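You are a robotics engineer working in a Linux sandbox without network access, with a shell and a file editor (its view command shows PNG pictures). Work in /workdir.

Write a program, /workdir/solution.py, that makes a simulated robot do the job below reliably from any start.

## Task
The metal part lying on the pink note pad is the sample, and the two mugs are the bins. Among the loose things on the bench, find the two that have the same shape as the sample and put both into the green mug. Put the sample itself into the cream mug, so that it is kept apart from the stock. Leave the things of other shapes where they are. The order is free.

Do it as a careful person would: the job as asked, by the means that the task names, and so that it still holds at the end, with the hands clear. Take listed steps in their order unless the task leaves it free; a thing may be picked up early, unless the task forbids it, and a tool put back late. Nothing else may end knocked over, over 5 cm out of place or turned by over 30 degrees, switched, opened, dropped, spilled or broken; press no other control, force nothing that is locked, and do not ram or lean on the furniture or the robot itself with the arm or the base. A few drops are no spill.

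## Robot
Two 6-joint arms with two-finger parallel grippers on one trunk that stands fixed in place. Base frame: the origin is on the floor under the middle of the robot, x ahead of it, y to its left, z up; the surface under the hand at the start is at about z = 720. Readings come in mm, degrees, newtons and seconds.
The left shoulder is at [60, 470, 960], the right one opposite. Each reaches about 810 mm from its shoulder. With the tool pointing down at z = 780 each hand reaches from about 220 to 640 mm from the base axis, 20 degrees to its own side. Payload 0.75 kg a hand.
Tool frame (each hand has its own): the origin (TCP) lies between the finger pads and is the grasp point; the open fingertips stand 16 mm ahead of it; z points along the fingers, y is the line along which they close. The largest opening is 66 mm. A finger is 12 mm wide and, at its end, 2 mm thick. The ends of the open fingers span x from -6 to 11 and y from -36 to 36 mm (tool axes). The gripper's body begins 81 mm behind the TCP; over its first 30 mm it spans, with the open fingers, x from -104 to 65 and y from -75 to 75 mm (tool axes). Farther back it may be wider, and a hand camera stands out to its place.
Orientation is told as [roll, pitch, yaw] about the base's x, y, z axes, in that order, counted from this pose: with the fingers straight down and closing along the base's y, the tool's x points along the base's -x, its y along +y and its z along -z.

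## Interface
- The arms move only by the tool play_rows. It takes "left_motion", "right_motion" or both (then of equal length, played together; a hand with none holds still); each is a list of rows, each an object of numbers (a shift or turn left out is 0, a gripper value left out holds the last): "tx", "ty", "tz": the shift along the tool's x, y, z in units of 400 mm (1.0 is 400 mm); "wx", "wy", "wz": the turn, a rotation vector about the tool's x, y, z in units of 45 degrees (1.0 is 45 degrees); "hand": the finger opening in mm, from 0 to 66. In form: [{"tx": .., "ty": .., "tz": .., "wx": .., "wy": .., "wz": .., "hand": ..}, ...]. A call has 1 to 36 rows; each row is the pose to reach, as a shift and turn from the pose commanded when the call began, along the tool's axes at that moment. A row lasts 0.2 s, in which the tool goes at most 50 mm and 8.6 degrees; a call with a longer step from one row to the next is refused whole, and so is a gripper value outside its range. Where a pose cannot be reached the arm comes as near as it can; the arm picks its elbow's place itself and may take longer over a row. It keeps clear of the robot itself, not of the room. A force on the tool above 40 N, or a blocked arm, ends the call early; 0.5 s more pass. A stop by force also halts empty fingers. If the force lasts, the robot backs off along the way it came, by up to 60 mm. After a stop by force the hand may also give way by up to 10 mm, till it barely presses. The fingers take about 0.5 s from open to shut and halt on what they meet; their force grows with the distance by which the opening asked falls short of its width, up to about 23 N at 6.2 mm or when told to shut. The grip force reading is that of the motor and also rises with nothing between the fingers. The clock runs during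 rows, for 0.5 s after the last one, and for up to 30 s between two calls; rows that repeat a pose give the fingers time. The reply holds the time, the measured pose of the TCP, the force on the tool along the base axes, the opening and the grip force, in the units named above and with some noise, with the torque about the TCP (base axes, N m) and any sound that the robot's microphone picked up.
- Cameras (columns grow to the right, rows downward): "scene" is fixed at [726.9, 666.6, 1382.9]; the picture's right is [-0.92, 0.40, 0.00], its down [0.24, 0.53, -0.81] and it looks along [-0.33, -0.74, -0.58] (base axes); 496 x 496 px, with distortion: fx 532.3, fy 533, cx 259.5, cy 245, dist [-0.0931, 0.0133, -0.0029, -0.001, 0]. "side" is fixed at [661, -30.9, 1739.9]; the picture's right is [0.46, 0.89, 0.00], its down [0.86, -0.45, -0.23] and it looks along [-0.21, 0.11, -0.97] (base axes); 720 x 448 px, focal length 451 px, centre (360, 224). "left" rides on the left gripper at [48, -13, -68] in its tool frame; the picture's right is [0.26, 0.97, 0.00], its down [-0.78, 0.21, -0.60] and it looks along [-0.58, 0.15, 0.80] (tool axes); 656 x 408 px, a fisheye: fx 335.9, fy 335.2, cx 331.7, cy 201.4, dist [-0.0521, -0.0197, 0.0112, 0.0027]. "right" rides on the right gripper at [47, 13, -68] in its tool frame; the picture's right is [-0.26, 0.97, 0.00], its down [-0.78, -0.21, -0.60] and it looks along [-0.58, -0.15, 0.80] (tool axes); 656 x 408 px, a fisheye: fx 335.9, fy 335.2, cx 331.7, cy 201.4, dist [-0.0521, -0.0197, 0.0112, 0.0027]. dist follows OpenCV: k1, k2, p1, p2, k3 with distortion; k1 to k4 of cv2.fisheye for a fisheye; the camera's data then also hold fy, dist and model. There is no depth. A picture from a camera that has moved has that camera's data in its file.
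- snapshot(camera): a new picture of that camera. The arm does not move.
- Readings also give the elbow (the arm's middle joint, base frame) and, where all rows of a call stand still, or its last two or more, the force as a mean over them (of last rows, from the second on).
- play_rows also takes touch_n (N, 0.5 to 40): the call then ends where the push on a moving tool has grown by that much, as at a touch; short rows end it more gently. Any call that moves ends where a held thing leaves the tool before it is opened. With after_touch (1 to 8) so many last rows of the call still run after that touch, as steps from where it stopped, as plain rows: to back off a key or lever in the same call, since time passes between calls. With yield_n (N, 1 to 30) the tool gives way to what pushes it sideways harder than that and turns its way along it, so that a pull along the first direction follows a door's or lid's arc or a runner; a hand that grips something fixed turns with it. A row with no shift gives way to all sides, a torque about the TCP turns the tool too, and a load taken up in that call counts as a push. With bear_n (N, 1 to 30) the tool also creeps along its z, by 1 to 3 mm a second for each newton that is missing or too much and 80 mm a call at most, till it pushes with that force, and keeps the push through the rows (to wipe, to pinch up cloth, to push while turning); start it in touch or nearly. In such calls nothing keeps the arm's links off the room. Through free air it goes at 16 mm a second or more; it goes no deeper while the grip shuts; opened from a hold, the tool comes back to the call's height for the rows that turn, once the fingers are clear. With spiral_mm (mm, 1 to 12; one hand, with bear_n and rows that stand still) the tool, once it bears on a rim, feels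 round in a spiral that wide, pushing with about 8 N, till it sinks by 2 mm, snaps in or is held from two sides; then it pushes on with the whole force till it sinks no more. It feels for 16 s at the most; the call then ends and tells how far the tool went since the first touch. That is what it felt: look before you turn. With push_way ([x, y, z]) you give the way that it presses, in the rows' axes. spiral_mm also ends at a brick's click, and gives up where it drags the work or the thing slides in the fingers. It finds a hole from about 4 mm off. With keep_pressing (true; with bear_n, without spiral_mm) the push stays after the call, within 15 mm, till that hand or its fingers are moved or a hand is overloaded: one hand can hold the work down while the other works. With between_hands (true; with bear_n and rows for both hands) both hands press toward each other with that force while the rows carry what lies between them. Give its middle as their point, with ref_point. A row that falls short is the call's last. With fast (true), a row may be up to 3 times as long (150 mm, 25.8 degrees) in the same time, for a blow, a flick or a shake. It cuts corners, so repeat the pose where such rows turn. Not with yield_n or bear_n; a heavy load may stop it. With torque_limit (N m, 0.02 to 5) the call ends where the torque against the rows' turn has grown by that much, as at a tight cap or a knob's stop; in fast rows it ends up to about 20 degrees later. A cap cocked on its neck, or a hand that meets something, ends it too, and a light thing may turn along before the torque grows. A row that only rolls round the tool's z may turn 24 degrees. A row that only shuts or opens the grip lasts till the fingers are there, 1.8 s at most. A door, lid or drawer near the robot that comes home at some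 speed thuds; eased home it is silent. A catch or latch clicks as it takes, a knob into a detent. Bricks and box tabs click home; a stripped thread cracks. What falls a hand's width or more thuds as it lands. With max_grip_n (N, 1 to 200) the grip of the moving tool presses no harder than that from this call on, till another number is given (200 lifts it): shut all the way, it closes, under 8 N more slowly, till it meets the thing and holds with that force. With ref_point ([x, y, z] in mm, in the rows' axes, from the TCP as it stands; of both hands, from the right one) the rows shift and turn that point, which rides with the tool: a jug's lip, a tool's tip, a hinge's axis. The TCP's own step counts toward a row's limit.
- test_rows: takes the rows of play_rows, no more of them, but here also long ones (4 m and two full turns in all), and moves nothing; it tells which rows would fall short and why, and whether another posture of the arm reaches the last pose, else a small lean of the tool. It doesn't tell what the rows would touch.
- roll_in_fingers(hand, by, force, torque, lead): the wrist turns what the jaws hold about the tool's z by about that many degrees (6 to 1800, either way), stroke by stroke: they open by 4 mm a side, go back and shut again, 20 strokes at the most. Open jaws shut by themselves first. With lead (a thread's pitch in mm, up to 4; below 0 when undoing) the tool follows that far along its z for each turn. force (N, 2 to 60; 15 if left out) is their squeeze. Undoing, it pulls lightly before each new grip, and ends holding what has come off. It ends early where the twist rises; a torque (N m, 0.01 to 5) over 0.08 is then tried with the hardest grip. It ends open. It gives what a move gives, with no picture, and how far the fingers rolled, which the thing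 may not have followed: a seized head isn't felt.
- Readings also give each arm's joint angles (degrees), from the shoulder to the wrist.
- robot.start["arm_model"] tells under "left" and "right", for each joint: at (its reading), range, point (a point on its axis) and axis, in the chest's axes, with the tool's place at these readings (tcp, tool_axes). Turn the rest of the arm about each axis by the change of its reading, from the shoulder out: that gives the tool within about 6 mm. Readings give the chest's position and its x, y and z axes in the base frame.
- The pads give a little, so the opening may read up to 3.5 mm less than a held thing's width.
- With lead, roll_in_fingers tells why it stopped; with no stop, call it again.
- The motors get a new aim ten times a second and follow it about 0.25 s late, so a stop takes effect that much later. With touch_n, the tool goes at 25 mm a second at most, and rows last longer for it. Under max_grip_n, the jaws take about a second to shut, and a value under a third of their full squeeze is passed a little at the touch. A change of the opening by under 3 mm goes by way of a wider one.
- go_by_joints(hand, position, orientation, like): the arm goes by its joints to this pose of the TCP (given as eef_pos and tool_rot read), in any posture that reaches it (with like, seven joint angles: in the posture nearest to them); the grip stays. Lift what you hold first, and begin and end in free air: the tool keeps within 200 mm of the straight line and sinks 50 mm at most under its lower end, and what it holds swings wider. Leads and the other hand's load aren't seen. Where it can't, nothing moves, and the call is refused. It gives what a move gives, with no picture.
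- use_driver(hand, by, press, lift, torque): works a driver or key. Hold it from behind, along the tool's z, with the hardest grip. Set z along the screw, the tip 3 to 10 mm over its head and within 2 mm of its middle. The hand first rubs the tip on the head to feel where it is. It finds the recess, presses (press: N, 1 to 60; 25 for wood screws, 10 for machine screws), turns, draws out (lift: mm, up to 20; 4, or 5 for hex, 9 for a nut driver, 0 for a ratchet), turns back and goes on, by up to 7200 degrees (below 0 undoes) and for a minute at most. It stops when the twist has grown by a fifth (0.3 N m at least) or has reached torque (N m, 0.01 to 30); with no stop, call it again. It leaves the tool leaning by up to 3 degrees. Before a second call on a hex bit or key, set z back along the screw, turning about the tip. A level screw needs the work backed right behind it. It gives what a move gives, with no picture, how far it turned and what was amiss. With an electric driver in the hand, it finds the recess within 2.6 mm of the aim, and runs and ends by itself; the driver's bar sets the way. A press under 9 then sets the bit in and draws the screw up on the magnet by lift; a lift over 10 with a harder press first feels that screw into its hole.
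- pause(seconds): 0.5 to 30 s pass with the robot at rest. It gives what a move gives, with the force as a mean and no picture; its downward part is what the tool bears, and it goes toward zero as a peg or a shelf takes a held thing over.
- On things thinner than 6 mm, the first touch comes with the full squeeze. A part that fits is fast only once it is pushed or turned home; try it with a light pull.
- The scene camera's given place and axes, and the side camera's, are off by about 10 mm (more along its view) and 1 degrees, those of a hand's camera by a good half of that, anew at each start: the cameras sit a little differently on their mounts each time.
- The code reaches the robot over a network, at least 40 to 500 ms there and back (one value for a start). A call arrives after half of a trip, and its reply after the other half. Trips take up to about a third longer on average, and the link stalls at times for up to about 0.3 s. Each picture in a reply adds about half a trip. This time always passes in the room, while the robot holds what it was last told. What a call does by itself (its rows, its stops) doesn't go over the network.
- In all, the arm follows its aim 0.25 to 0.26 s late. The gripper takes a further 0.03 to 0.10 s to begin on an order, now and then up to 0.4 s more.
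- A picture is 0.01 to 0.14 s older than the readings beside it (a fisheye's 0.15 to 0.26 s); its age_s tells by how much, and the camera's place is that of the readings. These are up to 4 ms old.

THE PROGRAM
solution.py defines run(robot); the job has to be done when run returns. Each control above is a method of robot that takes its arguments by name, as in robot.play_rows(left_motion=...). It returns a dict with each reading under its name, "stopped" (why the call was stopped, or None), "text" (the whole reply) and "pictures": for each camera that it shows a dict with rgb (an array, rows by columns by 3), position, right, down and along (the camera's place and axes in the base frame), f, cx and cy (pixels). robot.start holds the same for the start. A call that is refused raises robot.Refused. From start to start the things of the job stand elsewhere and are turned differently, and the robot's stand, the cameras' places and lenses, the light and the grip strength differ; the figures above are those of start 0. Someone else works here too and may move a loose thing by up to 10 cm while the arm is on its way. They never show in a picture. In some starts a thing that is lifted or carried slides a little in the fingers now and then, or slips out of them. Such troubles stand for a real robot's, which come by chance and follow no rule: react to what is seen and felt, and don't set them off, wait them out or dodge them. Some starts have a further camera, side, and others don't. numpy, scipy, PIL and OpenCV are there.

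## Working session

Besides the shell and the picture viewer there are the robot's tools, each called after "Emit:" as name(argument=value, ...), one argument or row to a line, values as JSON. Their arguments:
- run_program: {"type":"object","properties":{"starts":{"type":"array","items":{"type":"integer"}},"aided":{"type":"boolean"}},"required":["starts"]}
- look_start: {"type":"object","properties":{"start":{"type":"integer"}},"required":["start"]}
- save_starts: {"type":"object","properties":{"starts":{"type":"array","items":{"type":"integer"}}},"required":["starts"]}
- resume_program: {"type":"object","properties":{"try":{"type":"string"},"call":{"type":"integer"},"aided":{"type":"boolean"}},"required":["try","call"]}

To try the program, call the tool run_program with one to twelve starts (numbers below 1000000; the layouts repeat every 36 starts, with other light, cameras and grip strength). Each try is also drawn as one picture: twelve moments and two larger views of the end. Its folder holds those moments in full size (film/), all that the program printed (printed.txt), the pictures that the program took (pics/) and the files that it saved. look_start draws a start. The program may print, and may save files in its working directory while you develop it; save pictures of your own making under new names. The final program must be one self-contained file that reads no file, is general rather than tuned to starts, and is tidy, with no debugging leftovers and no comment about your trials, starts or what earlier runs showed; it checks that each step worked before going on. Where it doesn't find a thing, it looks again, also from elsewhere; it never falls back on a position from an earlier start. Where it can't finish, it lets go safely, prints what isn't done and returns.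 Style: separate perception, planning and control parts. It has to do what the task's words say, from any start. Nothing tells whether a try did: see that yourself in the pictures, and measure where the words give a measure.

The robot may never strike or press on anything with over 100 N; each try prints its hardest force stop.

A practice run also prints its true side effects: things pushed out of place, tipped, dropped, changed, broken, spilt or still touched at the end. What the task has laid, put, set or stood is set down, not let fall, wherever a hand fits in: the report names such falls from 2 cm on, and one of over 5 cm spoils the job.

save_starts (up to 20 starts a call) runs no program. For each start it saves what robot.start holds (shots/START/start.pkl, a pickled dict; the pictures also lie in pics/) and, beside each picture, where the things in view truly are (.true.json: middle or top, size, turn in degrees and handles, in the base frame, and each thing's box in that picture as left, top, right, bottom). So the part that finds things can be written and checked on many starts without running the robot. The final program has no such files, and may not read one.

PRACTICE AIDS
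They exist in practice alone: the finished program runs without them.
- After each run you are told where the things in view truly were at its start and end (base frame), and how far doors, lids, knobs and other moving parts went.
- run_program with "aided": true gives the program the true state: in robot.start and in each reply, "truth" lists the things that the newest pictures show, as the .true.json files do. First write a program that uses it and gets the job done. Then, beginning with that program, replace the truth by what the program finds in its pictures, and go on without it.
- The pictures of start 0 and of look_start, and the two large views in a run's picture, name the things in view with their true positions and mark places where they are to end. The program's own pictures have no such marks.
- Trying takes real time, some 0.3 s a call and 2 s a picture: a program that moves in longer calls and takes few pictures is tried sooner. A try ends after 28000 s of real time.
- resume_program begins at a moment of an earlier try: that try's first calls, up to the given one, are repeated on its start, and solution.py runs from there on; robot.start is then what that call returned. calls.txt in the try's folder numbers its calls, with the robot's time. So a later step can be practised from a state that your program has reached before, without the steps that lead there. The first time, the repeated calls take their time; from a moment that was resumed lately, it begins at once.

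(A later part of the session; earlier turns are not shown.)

```bash
cd /workdir; md5sum solution.py dev/sol_v4.py; ls runs | tail -15; ls runs/040_start1042; echo; cat runs/040_start1042/printed.txt; echo; cat runs/040_start1042/calls.txt | cut -c1-220
```

```text
211ced6ff3fbcafb21458003ee890288  solution.py
211ced6ff3fbcafb21458003ee890288  dev/sol_v4.py
036_start1030
036_start1032
037_start1032
038_start1032
039_start1032
040_start1034
040_start1035
040_start1036
040_start1037
040_start1038
040_start1039
040_start1040
040_start1041
040_start1042
040_start1043
calls.txt
film
film.png
pics
printed.txt
solution.py

Setback: the second matching spoon is no longer under the hand.
Setback: the right arm stopped: stopped in row 7 (right hand): the force on the tool passed its limit at 40 N (the readings are from after the stop); the commanded pose is now the measured one.
Done: the sample into the cream mug.
Done: the first matching spoon into the green mug.
Done: the second matching spoon into the green mug.

1 1.8 s go_by_joints
2 3.6 s go_by_joints
3 4.7 s pause
4 4.8 s snapshot
5 6.3 s go_by_joints
6 7.4 s pause
7 7.5 s snapshot
8 9.1 s go_by_joints
9 10.2 s pause
10 10.3 s snapshot
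11 12.0 s go_by_joints
12 13.1 s pause
13 13.2 s snapshot
14 14.8 s go_by_joints
15 15.9 s pause
16 16.0 s snapshot
17 17.6 s go_by_joints
18 18.7 s pause
19 18.8 s snapshot
20 20.5 s go_by_joints
21 22.1 s go_by_joints
22 23.2 s pause
23 23.3 s snapshot
24 25.4 s go_by_joints
25 26.5 s pause
26 26.6 s snapshot
27 27.8 s go_by_joints
28 28.9 s pause
29 29.0 s snapshot
30 30.5 s go_by_joints
31 32.0 s go_by_joints
32 33.5 s go_by_joints
33 34.6 s pause
34 34.7 s snapshot
35 36.1 s go_by_joints
36 37.2 s pause
37 37.3 s snapshot
38 38.9 s go_by_joints
39 40.0 s pause
40 40.0 s snapshot
41 41.8 s go_by_joints
42 42.9 s pause
43 43.0 s snapshot
44 44.5 s go_by_joints
45 45.6 s pause
46 45.8 s snapshot
47 47.4 s go_by_joints
48 48.5 s pause
49 48.6 s snapshot
50 50.3 s go_by_joints
51 51.9 s go_by_joints
52 53.0 s pause
53 53.1 s snapshot
54 55.2 s go_by_joints
55 56.3 s pause
56 56.5 s snapshot
57 57.7 s go_by_joints
58 58.8 s pause
59 58.9 s snapshot
60 83.3 s go_by_joints
61 84.4 s pause
62 84.5 s snapshot
63 86.2 s go_by_joints
64 87.2 s pause
65 87.3 s snapshot
66 89.4 s play_rows
67 91.2 s go_by_joints
68 92.2 s pause
69 92.3 s snapshot
70 93.4 s play_rows
71 95.1 s play_rows
72 97.1 s play_rows
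73 97.9 s play_rows
74 99.5 s play_rows
75 101.3 s play_rows
76 103.4 s go_by_joints
77 105.1 s go_by_joints
78 106.8 s go_by_joints
79 108.5 s go_by_joints
80 110.2 s go_by_joints
81 112.5 s go_by_joints
82 113.7 s pause
83 113.8 s snapshot
84 115.1 s play_rows
85 116.2 s pause
86 116.2 s snapshot
87 119.1 s go_by_joints
88 121.3 s play_rows
89 122.4 s pause
90 122.5 s snapshot
91 127.5 s play_rows
92 129.2 s play_rows
93 132.0 s play_rows
94 133.0 s play_rows
95 135.4 s go_by_joints
96 137.2 s go_by_joints
97 138.9 s go_by_joints
98 140.1 s pause
99 140.2 s snapshot
100 142.2 s go_by_joints
101 143.2 s pause
102 143.3 s snapshot
103 144.8 s go_by_joints
104 145.9 s pause
105 146.0 s snapshot
106 148.8 s go_by_joints
107 150.6 s go_by_joints
108 152.2 s go_by_joints
109 153.3 s pause
110 153.4 s snapshot
111 154.9 s go_by_joints
112 156.3 s go_by_joints
113 157.4 s pause
114 157.5 s snapshot
115 159.6 s play_rows
116 161.2 s go_by_joints
117 162.3 s pause
118 162.4 s snapshot
119 163.5 s play_rows
120 165.3 s play_rows
121 167.3 s play_rows
122 168.2 s play_rows
123 169.8 s play_rows
124 171.6 s play_rows
125 173.4 s go_by_joints
126 175.1 s go_by_joints
127 176.7 s go_by_joints
128 177.7 s go_by_joints
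129 179.3 s go_by_joints
130 180.8 s go_by_joints
131 181.9 s pause
132 182.0 s snapshot
133 183.3 s play_rows
134 184.4 s pause
135 184.5 s snapshot
136 187.2 s go_by_joints
137 189.3 s play_rows
138 190.4 s pause
139 190.5 s snapshot
140 195.6 s play_rows
141 198.2 s play_rows
142 201.1 s play_rows
143 202.6 s play_rows
144 204.3 s go_by_joints
145 206.0 s go_by_joints
146 207.5 s go_by_joints
147 209.0 s go_by_joints
148 210.1 s pause
149 210.3 s snapshot
150 212.2 s go_by_joints
151 214.0 s go_by_joints
152 215.1 s pause
153 215.2 s snapshot
154 216.7 s go_by_joints
155 218.1 s go_by_joints
156 219.2 s pause
157 219.3 s snapshot
158 222.1 s go_by_joints
159 223.2 s pause
160 223.3 s snapshot
161 224.7 s go_by_joints
162 225.8 s pause
163 225.9 s snapshot
164 228.2 s play_rows
165 229.4 s go_by_joints
166 230.5 s pause
167 230.6 s snapshot
168 232.3 s play_rows
169 233.7 s play_rows
170 234.7 s play_rows
171 237.3 s go_by_joints
172 238.4 s pause
173 238.5 s snapshot
174 240.6 s go_by_joints
175 241.7 s pause
176 241.8 s snapshot
177 246.3 s go_by_joints
178 247.4 s pause
179 247.5 s snapshot
180 249.2 s go_by_joints
181 250.3 s pause
182 250.4 s snapshot
183 252.5 s play_rows
184 254.0 s go_by_joints
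185 255.1 s pause
186 255.2 s snapshot
187 256.3 s play_rows
188 257.9 s play_rows
189 259.9 s play_rows
190 260.7 s play_rows
191 262.4 s play_rows
192 263.4 s play_rows
193 265.0 s play_rows
194 266.4 s play_rows
195 267.9 s go_by_joints
196 269.3 s go_by_joints
197 270.9 s go_by_joints
198 272.6 s go_by_joints
199 274.0 s go_by_joints
200 275.8 s play_rows
201 277.9 s play_rows
202 279.0 s go_by_joints
203 280.6 s go_by_joints
204 282.2 s go_by_joints
205 283.9 s go_by_joints
206 285.5 s go_by_joints
207 286.6 s go_by_joints
208 288.5 s play_rows
209 290.5 s play_rows
210 291.3 s play_rows
211 292.9 s play_rows
212 294.3 s play_rows
213 295.5 s play_rows
214 297.9 s go_by_joints
215 299.2 s go_by_joints
216 300.3 s pause
217 300.4 s snapshot
218 302.8 s go_by_joints
219 303.9 s pause
220 304.0 s snapshot
221 306.4 s play_rows
222 308.0 s go_by_joints
223 309.5 s go_by_joints
224 310.6 s pause
225 310.7 s snapshot
226 311.8 s play_rows
227 313.4 s play_rows
228 315.4 s play_rows
229 316.3 s play_rows
230 317.5 s play_rows
231 319.3 s play_rows
232 320.9 s go_by_joints
233 322.2 s go_by_joints
234 324.2 s go_by_joints
235 326.4 s go_by_joints
236 328.8 s go_by_joints
237 329.9 s pause
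238 330.0 s snapshot
239 331.3 s play_rows
240 332.4 s pause
241 332.5 s snapshot
242 335.1 s go_by_joints
243 337.3 s play_rows
244 338.4 s pause
245 338.5 s snapshot
246 343.3 s play_rows
247 345.1 s play_rows
248 348.0 s play_rows
249 349.2 s play_rows
250 351.5 s go_by_joints
251 353.5 s go_by_joints
252 355.3 s go_by_joints
253 357.2 s go_by_joints
254 358.3 s pause
255 358.4 s snapshot
256 360.2 s go_by_joints
257 361.9 s go_by_joints
258 362.9 s pause
259 363.1 s snapshot
260 365.0 s go_by_joints
261 366.8 s go_by_joints
262 367.9 s pause
263 368.0 s snapshot
264 370.6 s go_by_joints
265 372.3 s go_by_joints
```

```bash
cd /workdir; cat src/e_control.py
```

```text
# ======================================================================================
# Control
# ======================================================================================

class Setback(Exception):
    """A step did not work out."""


class Arm:
    """Brings one soft, sticky arm to true poses, and takes its camera's pictures."""

    def __init__(self, robot, side):
        self.robot, self.side = robot, side
        self.model = ArmModel(robot.start, side)
        self.opening = FULL_OPENING
        self.command = self.model.read_pose(robot.start)
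        self.sense = np.zeros(6)
        self.load = None
        self.take(robot.start)
        self.sight = View(robot.start["pictures"][side], self.model, self.joints, FULL_OPENING)

    def take(self, reply):
        self.joints = self.model.exact_joints(reply)
        self.width = reply[self.side + "_gripper_width"]

    @property
    def pose(self):
        return self.model.true_pose(self.joints)

    @property
    def bend(self):
        return 1 if self.joints[4] >= 0 else -1

    def aim(self, joints, last):
        """The joints to ask for so that, coming from the last ones, the arm comes to rest at these."""
        self.sense = np.clip(self.sense + (joints - last) / 0.1, -1, 1)
        load = np.r_[0, self.model.levers(joints) / [500, 300, 90, 90], 0]
        sag = [0, 0.31, 0, 0, 0, 0] + load * [0, 0.85, 0.32, 0.6, 0.3, 0]
        friction = [0.14, 0.48, 0.36, 0.08, 0.2, 0.22] + load * [0, 0.48, 0, 0, 0, 0]
        return joints - sag + friction * self.sense

    def finish(self, reply, command, may_stop=False):
        self.take(reply)
        self.command = self.model.read_pose(reply) if reply["stopped"] else command
        if reply["stopped"] and not may_stop:
            raise Setback(f"the {self.side} arm stopped: {reply['stopped']}")
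        return bool(reply["stopped"])

    def swing(self, joints, stride=80):
        """Go to a posture through free air, no joint turning by more than the stride in one call."""
        count = int(abs(joints - self.joints).max() / stride) + 1
        for stop in np.linspace(self.joints, joints, count + 1)[1:]:
            aim = np.clip(self.aim(stop, self.joints), *self.model.limits)
            command = self.model.forward(aim)
            try:
                self.finish(self.robot.go_by_joints(hand=self.side, position=place(command).tolist(),
                                                    orientation=reading_angles(command).tolist(),
                                                    like=self.model.robot_joints(aim)), command)
            except self.robot.Refused as refusal:
                if stride < 25:
                    raise Setback(f"the {self.side} arm has no way there: {refusal}") from refusal
                self.swing(stop, stride / 2)

    def play(self, commands, openings, may_stop=False, **options):
        """Send commanded poses as rows; tells whether the call was stopped."""
        rows = []
        for command, opening in zip(commands, openings):
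            change = inverse(self.command) @ command
            values = np.r_[place(change) / 400, turn_vector(change) / 45, opening]
            rows.append(dict(zip(("tx", "ty", "tz", "wx", "wy", "wz", "hand"), values.tolist())))
        try:
            reply = self.robot.play_rows(**{self.side + "_motion": rows}, **options)
        except self.robot.Refused as refusal:
            raise Setback(f"the {self.side} arm's move was refused: {refusal}") from refusal
        self.opening = openings[-1]
        return self.finish(reply, commands[-1], may_stop)

    def glide(self, pose, step=18.0, touch=None):
        """Go straight to a true pose, so many mm in each row; tells whether a touch ended that early."""
        start, last, commands = self.pose, self.joints, []
        change = inverse(start) @ pose
        change = np.r_[place(change), turn_vector(change)]
        count = min(int(max(length(change[:3]) / step, length(change[3:]) / 5)) + 1, 34)
        for share in np.arange(1, count + 1) / count:
            joints = self.model.joints_for(start @ nudge(change * share), self.bend)
            if self.model.slack(joints) < 0 or abs(joints - last).max() > 25:
                raise Setback(f"the {self.side} arm cannot follow the line")
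            commands.append(self.model.forward(self.aim(joints, last)))
            last = joints
        options = {"touch_n": touch, "may_stop": True} if touch else {}
        return self.play(commands + commands[-1:], [self.opening] * (count + 1), **options)

    def land(self, pose):
        """Stand the fingertips lightly on the ground, which is near the height of this pose or a little lower."""
        self.glide(shift(z=10) @ pose, 10)
        for depth in np.arange(4, max(place(pose @ FINGERTIP)[2] - BENCH_Z, 0) + 9, 4):
            below = shift(z=-depth) @ pose
            self.glide(below, 2.5)
            if place(self.pose)[2] > place(below)[2] + 2:
                self.relax()
                return

    def relax(self):
        """Stop pushing against the joints' friction, so that the hand only rests on what it touches."""
        self.sense[:] = 0
        self.play([shift(z=-3) @ self.model.forward(self.aim(self.joints, self.joints))], [self.opening])

    def lower(self, pose):
        """Go gently down to a pose; tells whether the hand got there. Friction can feel like a touch once."""
        if self.glide(pose, 4, touch=25):
            self.glide(pose, 4, touch=15)
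        return place(self.pose)[2] < place(pose)[2] + 15

    def grip(self, *openings):
        self.play([self.command] * len(openings), openings)

    @property
    def holds_something(self):
        return self.opening == 0 and self.width > 1

    def check_grip(self):
        if not 2.8 < self.width < 10.5:
            raise Setback(f"the {self.side} fingers stand {self.width} mm apart, which is no spoon's handle")

    def release(self):
        """Open the fingers a little; a spoon that they held is from now on taken to lie below them."""
        if self.load:
            spoon = footing(self.pose @ inverse(self.load.hold))
            spoon[2, 3] = BENCH_Z
            self.load.errand.spoon, self.load = spoon, None
        self.grip(max(self.width + 6, 12), *[max(self.width + 6, GRASP_OPENING)] * 3)

    def look(self):
        self.take(self.robot.pause(seconds=0.5))
        picture = self.robot.snapshot(camera=self.side)["pictures"][self.side]
        return View(picture, self.model, self.joints, self.width)
```

```bash
cd /workdir; cat src/f_job.py
```

```text
# ======================================================================================
# The job
# ======================================================================================

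@dataclass(eq=False)
class Errand:
    """One spoon, where it was last known to be, and the mug that it belongs in."""
    name: str
    mug: str
    spoon: np.ndarray = None
    let_go_in_mug: bool = False
    done: bool = False
    vain_searches: int = 0
    tried_holds: list = field(default_factory=list)
    looked_from: list = field(default_factory=list)


@dataclass(eq=False)
class Load:
    """The spoon that a hand holds: the tool's pose on it, and a tool pose that lays it back."""
    errand: Errand
    hold: np.ndarray
    origin: np.ndarray


class Job:
    def __init__(self, robot):
        self.arms = {side: Arm(robot, side) for side in SIDES}
        self.errands = [Errand("the sample", "cream"), Errand("the first matching spoon", "green"),
                        Errand("the second matching spoon", "green")]
        self.mugs = {}
        self.bench = None
        self.surveys = itertools.count()

    # Moving about

    def partner(self, arm):
        return next(other for other in self.arms.values() if other is not arm)

    def room(self, arm=None, more=()):
        """What there is to keep clear of; for an arm, that includes the other one and its load."""
        spheres = list(more)
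        if arm:
            other = self.partner(arm)
            spheres.append(arm_spheres(other.model, other.joints))
            if other.load:
                spheres.append(carried(other.pose @ inverse(other.load.hold), SPOON_SPHERES))
        return Room(self.bench, self.mugs.values(), spheres)

    def draw_out(self, arm):
        """Lift a held spoon straight up out of any mug that it reaches into."""
        for mug in self.mugs.values():
            offsets = centre_line(arm.pose @ inverse(arm.load.hold)) - mug.rim
            lowest = offsets[length(offsets[:, :2]) < MUG_RADIUS, 2].min(initial=np.inf)
            if lowest < 10:
                arm.glide(shift(z=35 - lowest) @ arm.pose, 12)

    def travel(self, arm, joints):
        if arm.model.slack(joints) < 0:
            raise Setback(f"the {arm.side} arm does not reach there")
        if arm.load:
            self.draw_out(arm)
        route = plan_route(arm.model, self.room(arm), arm.joints, joints, max(arm.opening, arm.width),
                           arm.load.hold if arm.load else None)
        if route is None:
            raise Setback(f"the {arm.side} arm has no free way")
        for stop in route:
            arm.swing(stop)

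    def rest(self, arm):
        """Bring an arm out of the way; if it finds no way, the other one goes first."""
        def park(*arms):
            for each in arms:
                if abs(each.joints - rest_posture(each.model)).max() > 4:
                    self.travel(each, rest_posture(each.model))

        try:
            park(arm)
        except Setback:
            park(self.partner(arm), arm)

    # Looking

    def look_at(self, arm, points, count, looked_from):
        """Views of some points, each from another direction than the last few."""
        def preference(directions, joints):
            apart = np.degrees(np.arccos(np.clip(directions @ np.reshape(looked_from[-3:], (-1, 3)).T, -1, 1)))
            return np.interp(apart, [0, 15, 45], [12, 3, 0]).sum(-1) + abs(joints - arm.joints).max(-1) / 80

        views = []
        for _ in range(count):
            posture = plan_look(arm.sight, self.room(arm), points, preference)
            if posture is None:
                raise Setback(f"the {arm.side} arm has no place to look from")
            looked_from.append(unit(place(arm.model.true_camera(posture)) - points.mean(0)))
            self.travel(arm, posture)
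            views.append(arm.look())
        return views

    def survey(self):
        """Views of the whole bench from both hands."""
        views, repeat = [], next(self.surveys)
        for arm in self.arms.values():
            self.rest(self.partner(arm))
            for posture in survey_postures(arm.model, repeat):
                self.travel(arm, posture)
                views.append(arm.look())
        return views

    def prepare(self):
        """Calibrate the arms by their pictures, map the bench, and find the mugs and the three spoons."""
        views = self.survey()
        for arm in self.arms.values():
            arm.model.mount = fit_mount([view for view in views if view.model is arm.model])
            arm.sight.locate()
        if not calibrate([arm.model for arm in self.arms.values()], views):
            raise Setback("the pictures of the bench do not agree")
        self.mugs = find_mugs(views)
        spoons = find_spoons(views, self.mugs.values(), None)
        self.bench = BenchMap(past_mugs(views, self.mugs.values()), spoons)
        if len(self.mugs) < 2 or self.bench.pad is None:
            raise Setback("a mug or the note pad is not to be seen")
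        from_pad = [length(middle(spoon) - self.bench.pad) for spoon in spoons]
        if min(from_pad, default=np.inf) > 120:
            raise Setback("the sample is not to be seen")
        spoons.insert(0, spoons.pop(np.argmin(from_pad)))
        for errand, spoon in zip(self.errands, spoons + [None, None]):
            errand.spoon = spoon
        if len(spoons) != len(self.errands):
            raise Setback(f"{len(spoons) - 1} things look like the sample")

    def identify(self, spoons):
        """Which of the spoons seen is whose: the pairing that needs the fewest and shortest moves."""
        errands = [errand for errand in self.errands if not errand.done]
        moves = [[300 if errand.spoon is None else displacement(errand.spoon, spoon) for spoon in spoons]
                 for errand in errands]
        pairs = linear_sum_assignment(np.sqrt(np.reshape(moves, (len(errands), len(spoons)))))
        return {errands[i]: spoons[j] for i, j in zip(*pairs)}

    def spoons_round(self, point, views):
        """The spoons that lie near a point, each under its errand."""
        return self.identify(find_spoons(views, self.mugs.values(), self.bench, area_round(point), 8))

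    def search(self, errand):
        """Look on the whole bench for the mugs and an errand's spoon, and then for that spoon in its mug."""
        views = self.survey()
        for seen in find_mugs(views).values():
            self.note_mug(seen)
        if self.misses_a_mug():
            errand.vain_searches += 1
            return
        matches = self.identify(find_spoons(views, self.mugs.values(), self.bench))
        for owner, spoon in matches.items():
            owner.spoon = spoon
        if errand in matches:
            return
        errand.vain_searches += 1
        if errand.spoon is not None:
            lost_at_mug = length((middle(errand.spoon) - self.mugs[errand.mug].rim)[:2]) < 150
            errand.done = self.confirm(errand, lost_at_mug and errand.vain_searches > 2)

    def note_mug(self, seen):
        known = self.mugs.setdefault(seen.colour, seen)
        known.spoons = [shift(*seen.rim - known.rim) @ spoon for spoon in known.spoons]
        known.rim, known.ear, known.missing = seen.rim, seen.ear, False

    def misses_a_mug(self):
        return any(mug.missing for mug in self.mugs.values())

    def inspect_mug(self, arm, mug):
        """Find a mug anew from close by; gives the views."""
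        for _ in range(3):
            points = mug.rim + np.vstack([circle(55, 6) + [0, 0, 25], [0, 0, 5]])
            views = self.look_at(arm, points, 3, mug.looked_from)
            seen = find_mugs(views, area_round(mug.rim)).get(mug.colour)
            if seen:
                self.note_mug(seen)
                return views
        mug.missing = True
        raise Setback(f"the {mug.colour} mug is not to be seen")

    def examine(self, arm, errand, guess):
        """Look for an errand's spoon from close by, round a guessed pose; tells whether it is there."""
        self.rest(self.partner(arm))
        for _ in range(2):
            views = self.look_at(arm, transform(guess, SPOON_SPHERES[::2, :3]), 2, errand.looked_from)
            for mug in self.mugs.values():
                if mug_has_moved(views, mug):
                    self.inspect_mug(arm, mug)
            matches = self.spoons_round(middle(guess), views)
            if errand in matches:
                errand.spoon = matches[errand]
                return True
        return False

    def confirm(self, errand, may_be_nested):
        """Whether an errand's spoon stands in its mug. Two spoons can nest so closely that they look like one."""
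        mug = self.mugs[errand.mug]
        arm = self.nearest_arm(mug.rim)
        expected = sum(other.mug == errand.mug and (other.done or other is errand) for other in self.errands)
        self.rest(self.partner(arm))
        for _ in range(2):
            views = self.inspect_mug(arm, mug)
            standing = standing_spoons(views, mug)[:expected]
            mug.spoons = standing or mug.spoons
            if len(standing) == expected:
                return True
            stray = self.spoons_round(mug.rim, views).get(errand)
            if stray is not None and self.examine(arm, errand, stray) and overlap(stray, errand.spoon):
                return False
            if may_be_nested and mug.spoons:
                return True
        return False

    # Handling

    def free_space(self, errand):
        return self.bench.free_space([other.spoon for other in self.errands
                                      if not (other is errand or other.done or other.spoon is None)])

    def plan(self, errand):
        return plan_transfer([arm.model for arm in self.arms.values()], self.room(), errand.spoon,
                             self.mugs[errand.mug], self.free_space(errand), errand.tried_holds)

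    def nearest_arm(self, point):
        return min(self.arms.values(), key=lambda arm: length(arm.model.shoulder - point))

    def reach_for(self, arm, errand, hold, opening):
        """Bring a hand over a spoon, check its place from there, and stand the fingertips down for a hold."""
        errand.tried_holds.append(hold)
        arm.grip(GRASP_OPENING + 12)
        self.travel(arm, arm.model.joints_for(approach(footing(errand.spoon) @ hold)))
        spoon = spoon_below(past_mugs([arm.look()], self.mugs.values()), errand.spoon)
        if spoon is None:
            raise Setback(f"{errand.name} is no longer under the hand")
        errand.spoon = spoon
        arm.grip(opening)
        arm.land(footing(spoon) @ hold)

    def drag(self, arm, errand, transfer):
        self.reach_for(arm, errand, transfer.hold, 0)
        x, y, _ = place(transfer.spot) - place(footing(errand.spoon))
        errand.spoon = shift(x, y) @ errand.spoon
        arm.glide(shift(z=-4) @ arm.pose, 2.5)
        arm.glide(shift(x, y, -5) @ arm.pose, 5)
        arm.glide(shift(z=45) @ arm.pose)
        arm.grip(FULL_OPENING)

    def pick(self, arm, errand, hold):
        self.reach_for(arm, errand, hold, GRASP_OPENING)
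        arm.grip(14, 0, 0)
        arm.check_grip()
        way_up = lift_off(self.room(), errand.spoon) @ arm.pose
        arm.load = Load(errand, inverse(errand.spoon) @ arm.pose, shift(z=-55) @ way_up[-1])
        for tool in way_up:
            arm.glide(tool, 12)
        arm.check_grip()

    def set_down(self, arm, tool):
        """Lay the held spoon on the bench, with the tool at this pose."""
        self.travel(arm, arm.model.joints_for(shift(z=55) @ tool))
        if not arm.holds_something:
            raise Setback(f"the spoon has left the {arm.side} hand")
        arm.land(tool)
        arm.release()
        arm.glide(approach(tool))
        arm.grip(FULL_OPENING)

    def post_watcher(self, arm, mug, insertion):
        """Bring the free hand's camera to where it sees, from the side, the held spoon and the mug."""
        def preference(directions, _):
            return 7 * (1 - abs(directions @ insertion.tool[:3, 1]))

        watcher = self.partner(arm)
        lowered = arm_spheres(arm.model, arm.model.joints_for(insertion.tool, insertion.bend))
        spoon = transform(arm.pose @ inverse(arm.load.hold), SPOON_SPHERES[[0, 6, 8, 9, 10], :3])
        points = np.vstack([spoon, mug.rim + circle(MUG_RADIUS, 4)])
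        posture = plan_look(watcher.sight, self.room(watcher, [lowered]), points, preference, (15, 25, 35, 50))
        if posture is None:
            raise Setback(f"the {watcher.side} arm has no place to watch from")
        self.travel(watcher, posture)

    def bring_over(self, arm, mug):
        """Hold the spoon, bowl down, over the mug's mouth; gives the insertion that lies straight below."""
        insertion = plan_insertion(arm.model, self.room(arm), mug, arm.load.hold, arm.joints)
        if not np.isfinite(insertion.cost):
            raise Setback(f"the {mug.colour} mug cannot be reached with this hold")
        self.travel(arm, arm.model.joints_for(OVER_MUG @ insertion.tool, insertion.bend))
        arm.check_grip()
        return insertion

    def line_up(self, arm, mug):
        """Bring the held spoon over the mug until the other hand's camera shows both as they are taken to be.

        Gives the tool's pose in the mug and a picture from that camera with the spoon out of that line.
        """
        watcher = self.partner(arm)
        for _ in range(5):
            self.rest(watcher)
            self.post_watcher(arm, mug, self.bring_over(arm, mug))
            over, first = arm.pose, watcher.look()
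            if mug_has_moved([first], mug):
                self.inspect_mug(watcher, mug)
                continue
            arm.glide(plan_sway(arm.model, self.room(arm), arm.joints, arm.load.hold, first.pose))
            second = watcher.look()
            arm.check_grip()
            views = [HandView(first, over, arm.width, second), HandView(second, arm.pose, arm.width, first)]
            hold = measure_hold(views, arm.load.hold)
            if hold is None:
                raise Setback("the spoon cannot be made out in the fingers")
            slid = length(place(inverse(hold) @ SPOON_TIP) - place(inverse(arm.load.hold) @ SPOON_TIP))
            arm.load.hold = hold
            if slid < 25:
                return self.bring_over(arm, mug).tool, second
        raise Setback(f"the spoon does not come to rest over the {mug.colour} mug")

    def has_entered(self, arm, mug, backdrop):
        """Whether the other hand's camera shows the held spoon's bowl in the mug's mouth."""
        view = self.partner(arm).look()
        arm.check_grip()
        hold = measure_hold([HandView(view, arm.pose, arm.width, backdrop, mug.mouth)], arm.load.hold)
        return (hold is not None and not mug_has_moved([view], mug)
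                and length((place(arm.pose @ inverse(hold) @ SPOON_BOWL) - mug.rim)[:2]) < MUG_RADIUS - 10)

    def insert(self, arm, errand):
        """Stand the held spoon in its mug and take the hand away."""
        mug = self.mugs[errand.mug]
        for _ in range(3):
            tool, backdrop = self.line_up(arm, mug)
            arm.glide(shift(z=60) @ tool, 8)
            if self.has_entered(arm, mug, backdrop) and arm.lower(tool):
                break
            arm.glide(OVER_MUG @ tool)
        else:
            raise Setback(f"the spoon does not go down into the {mug.colour} mug")
        arm.release()
        errand.let_go_in_mug = True
        arm.glide(OVER_MUG @ tool, 12)
        arm.grip(FULL_OPENING)

    def recover(self, arm):
        """Put back what a hand still holds, and bring it up into free air, open."""
        if arm.load and arm.holds_something:
            self.rest(self.partner(arm))
            self.set_down(arm, plan_lay_back(arm.model, self.room(), arm.load.origin, arm.load.hold,
                                             self.free_space(arm.load.errand)))
        if arm.opening < FULL_OPENING:
            if arm.width < 1:
                arm.glide(shift(z=6) @ arm.pose)
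            arm.release()
            if place(arm.pose)[2] < BENCH_Z + 170:
                arm.glide(approach(arm.pose))
            arm.grip(FULL_OPENING)

    def recover_arms(self):
        for arm, _ in itertools.product(self.arms.values(), range(3)):
            try:
                self.recover(arm)
            except Setback as setback:
                print(f"While recovering: {setback}.")

    def attempt(self, errand):
        """Take an errand one step on from wherever its spoon now is."""
        for arm in self.arms.values():
            if arm.load:
                self.insert(arm, arm.load.errand)
        assumed = errand.spoon
        if assumed is None or self.misses_a_mug():
            self.search(errand)
            return
        if errand.let_go_in_mug:
            errand.done = errand.let_go_in_mug = self.confirm(errand, True)
            return
        transfer = self.plan(errand)
        if not self.examine(self.arms.get(transfer.side) or self.nearest_arm(middle(assumed)), errand, assumed):
            self.search(errand)
            return
        moved, side = displacement(assumed, errand.spoon), transfer.side
        if moved > 5:
            transfer = self.plan(errand)
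        if not transfer.side:
            raise Setback(f"neither arm can take {errand.name} to its mug")
        if moved < 60 and transfer.side == side:
            self.carry_out(errand, transfer)

    def carry_out(self, errand, transfer):
        arm = self.arms[transfer.side]
        if transfer.dragged:
            self.drag(arm, errand, transfer)
            return
        self.pick(arm, errand, transfer.hold)
        if transfer.spot is None:
            self.insert(arm, errand)
        else:
            self.set_down(arm, transfer.spot @ transfer.hold)
            errand.tried_holds.clear()

    def survives(self, step, *arguments):
        """Run a step; after a setback or a fit that broke down, say so and bring the arms to a safe state."""
        try:
            step(*arguments)
            return True
        except (Setback, ValueError, cv2.error) as setback:
            print(f"Setback: {setback}.")
            self.recover_arms()
            return False

    def work(self):
        for _ in range(4):
            if self.survives(self.prepare):
                break
        for errand in self.errands if len(self.mugs) == 2 and self.errands[0].spoon is not None else ():
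            for _ in range(16):
                if not errand.done and errand.vain_searches < 4:
                    self.survives(self.attempt, errand)
        for arm in self.arms.values():
            self.survives(self.rest, arm)


def run(robot):
    job = Job(robot)
    job.work()
    for errand in job.errands:
        holds = errand.done and not job.mugs[errand.mug].missing
        print(f"{'Done' if holds else 'NOT done'}: {errand.name} into the {errand.mug} mug.")
```

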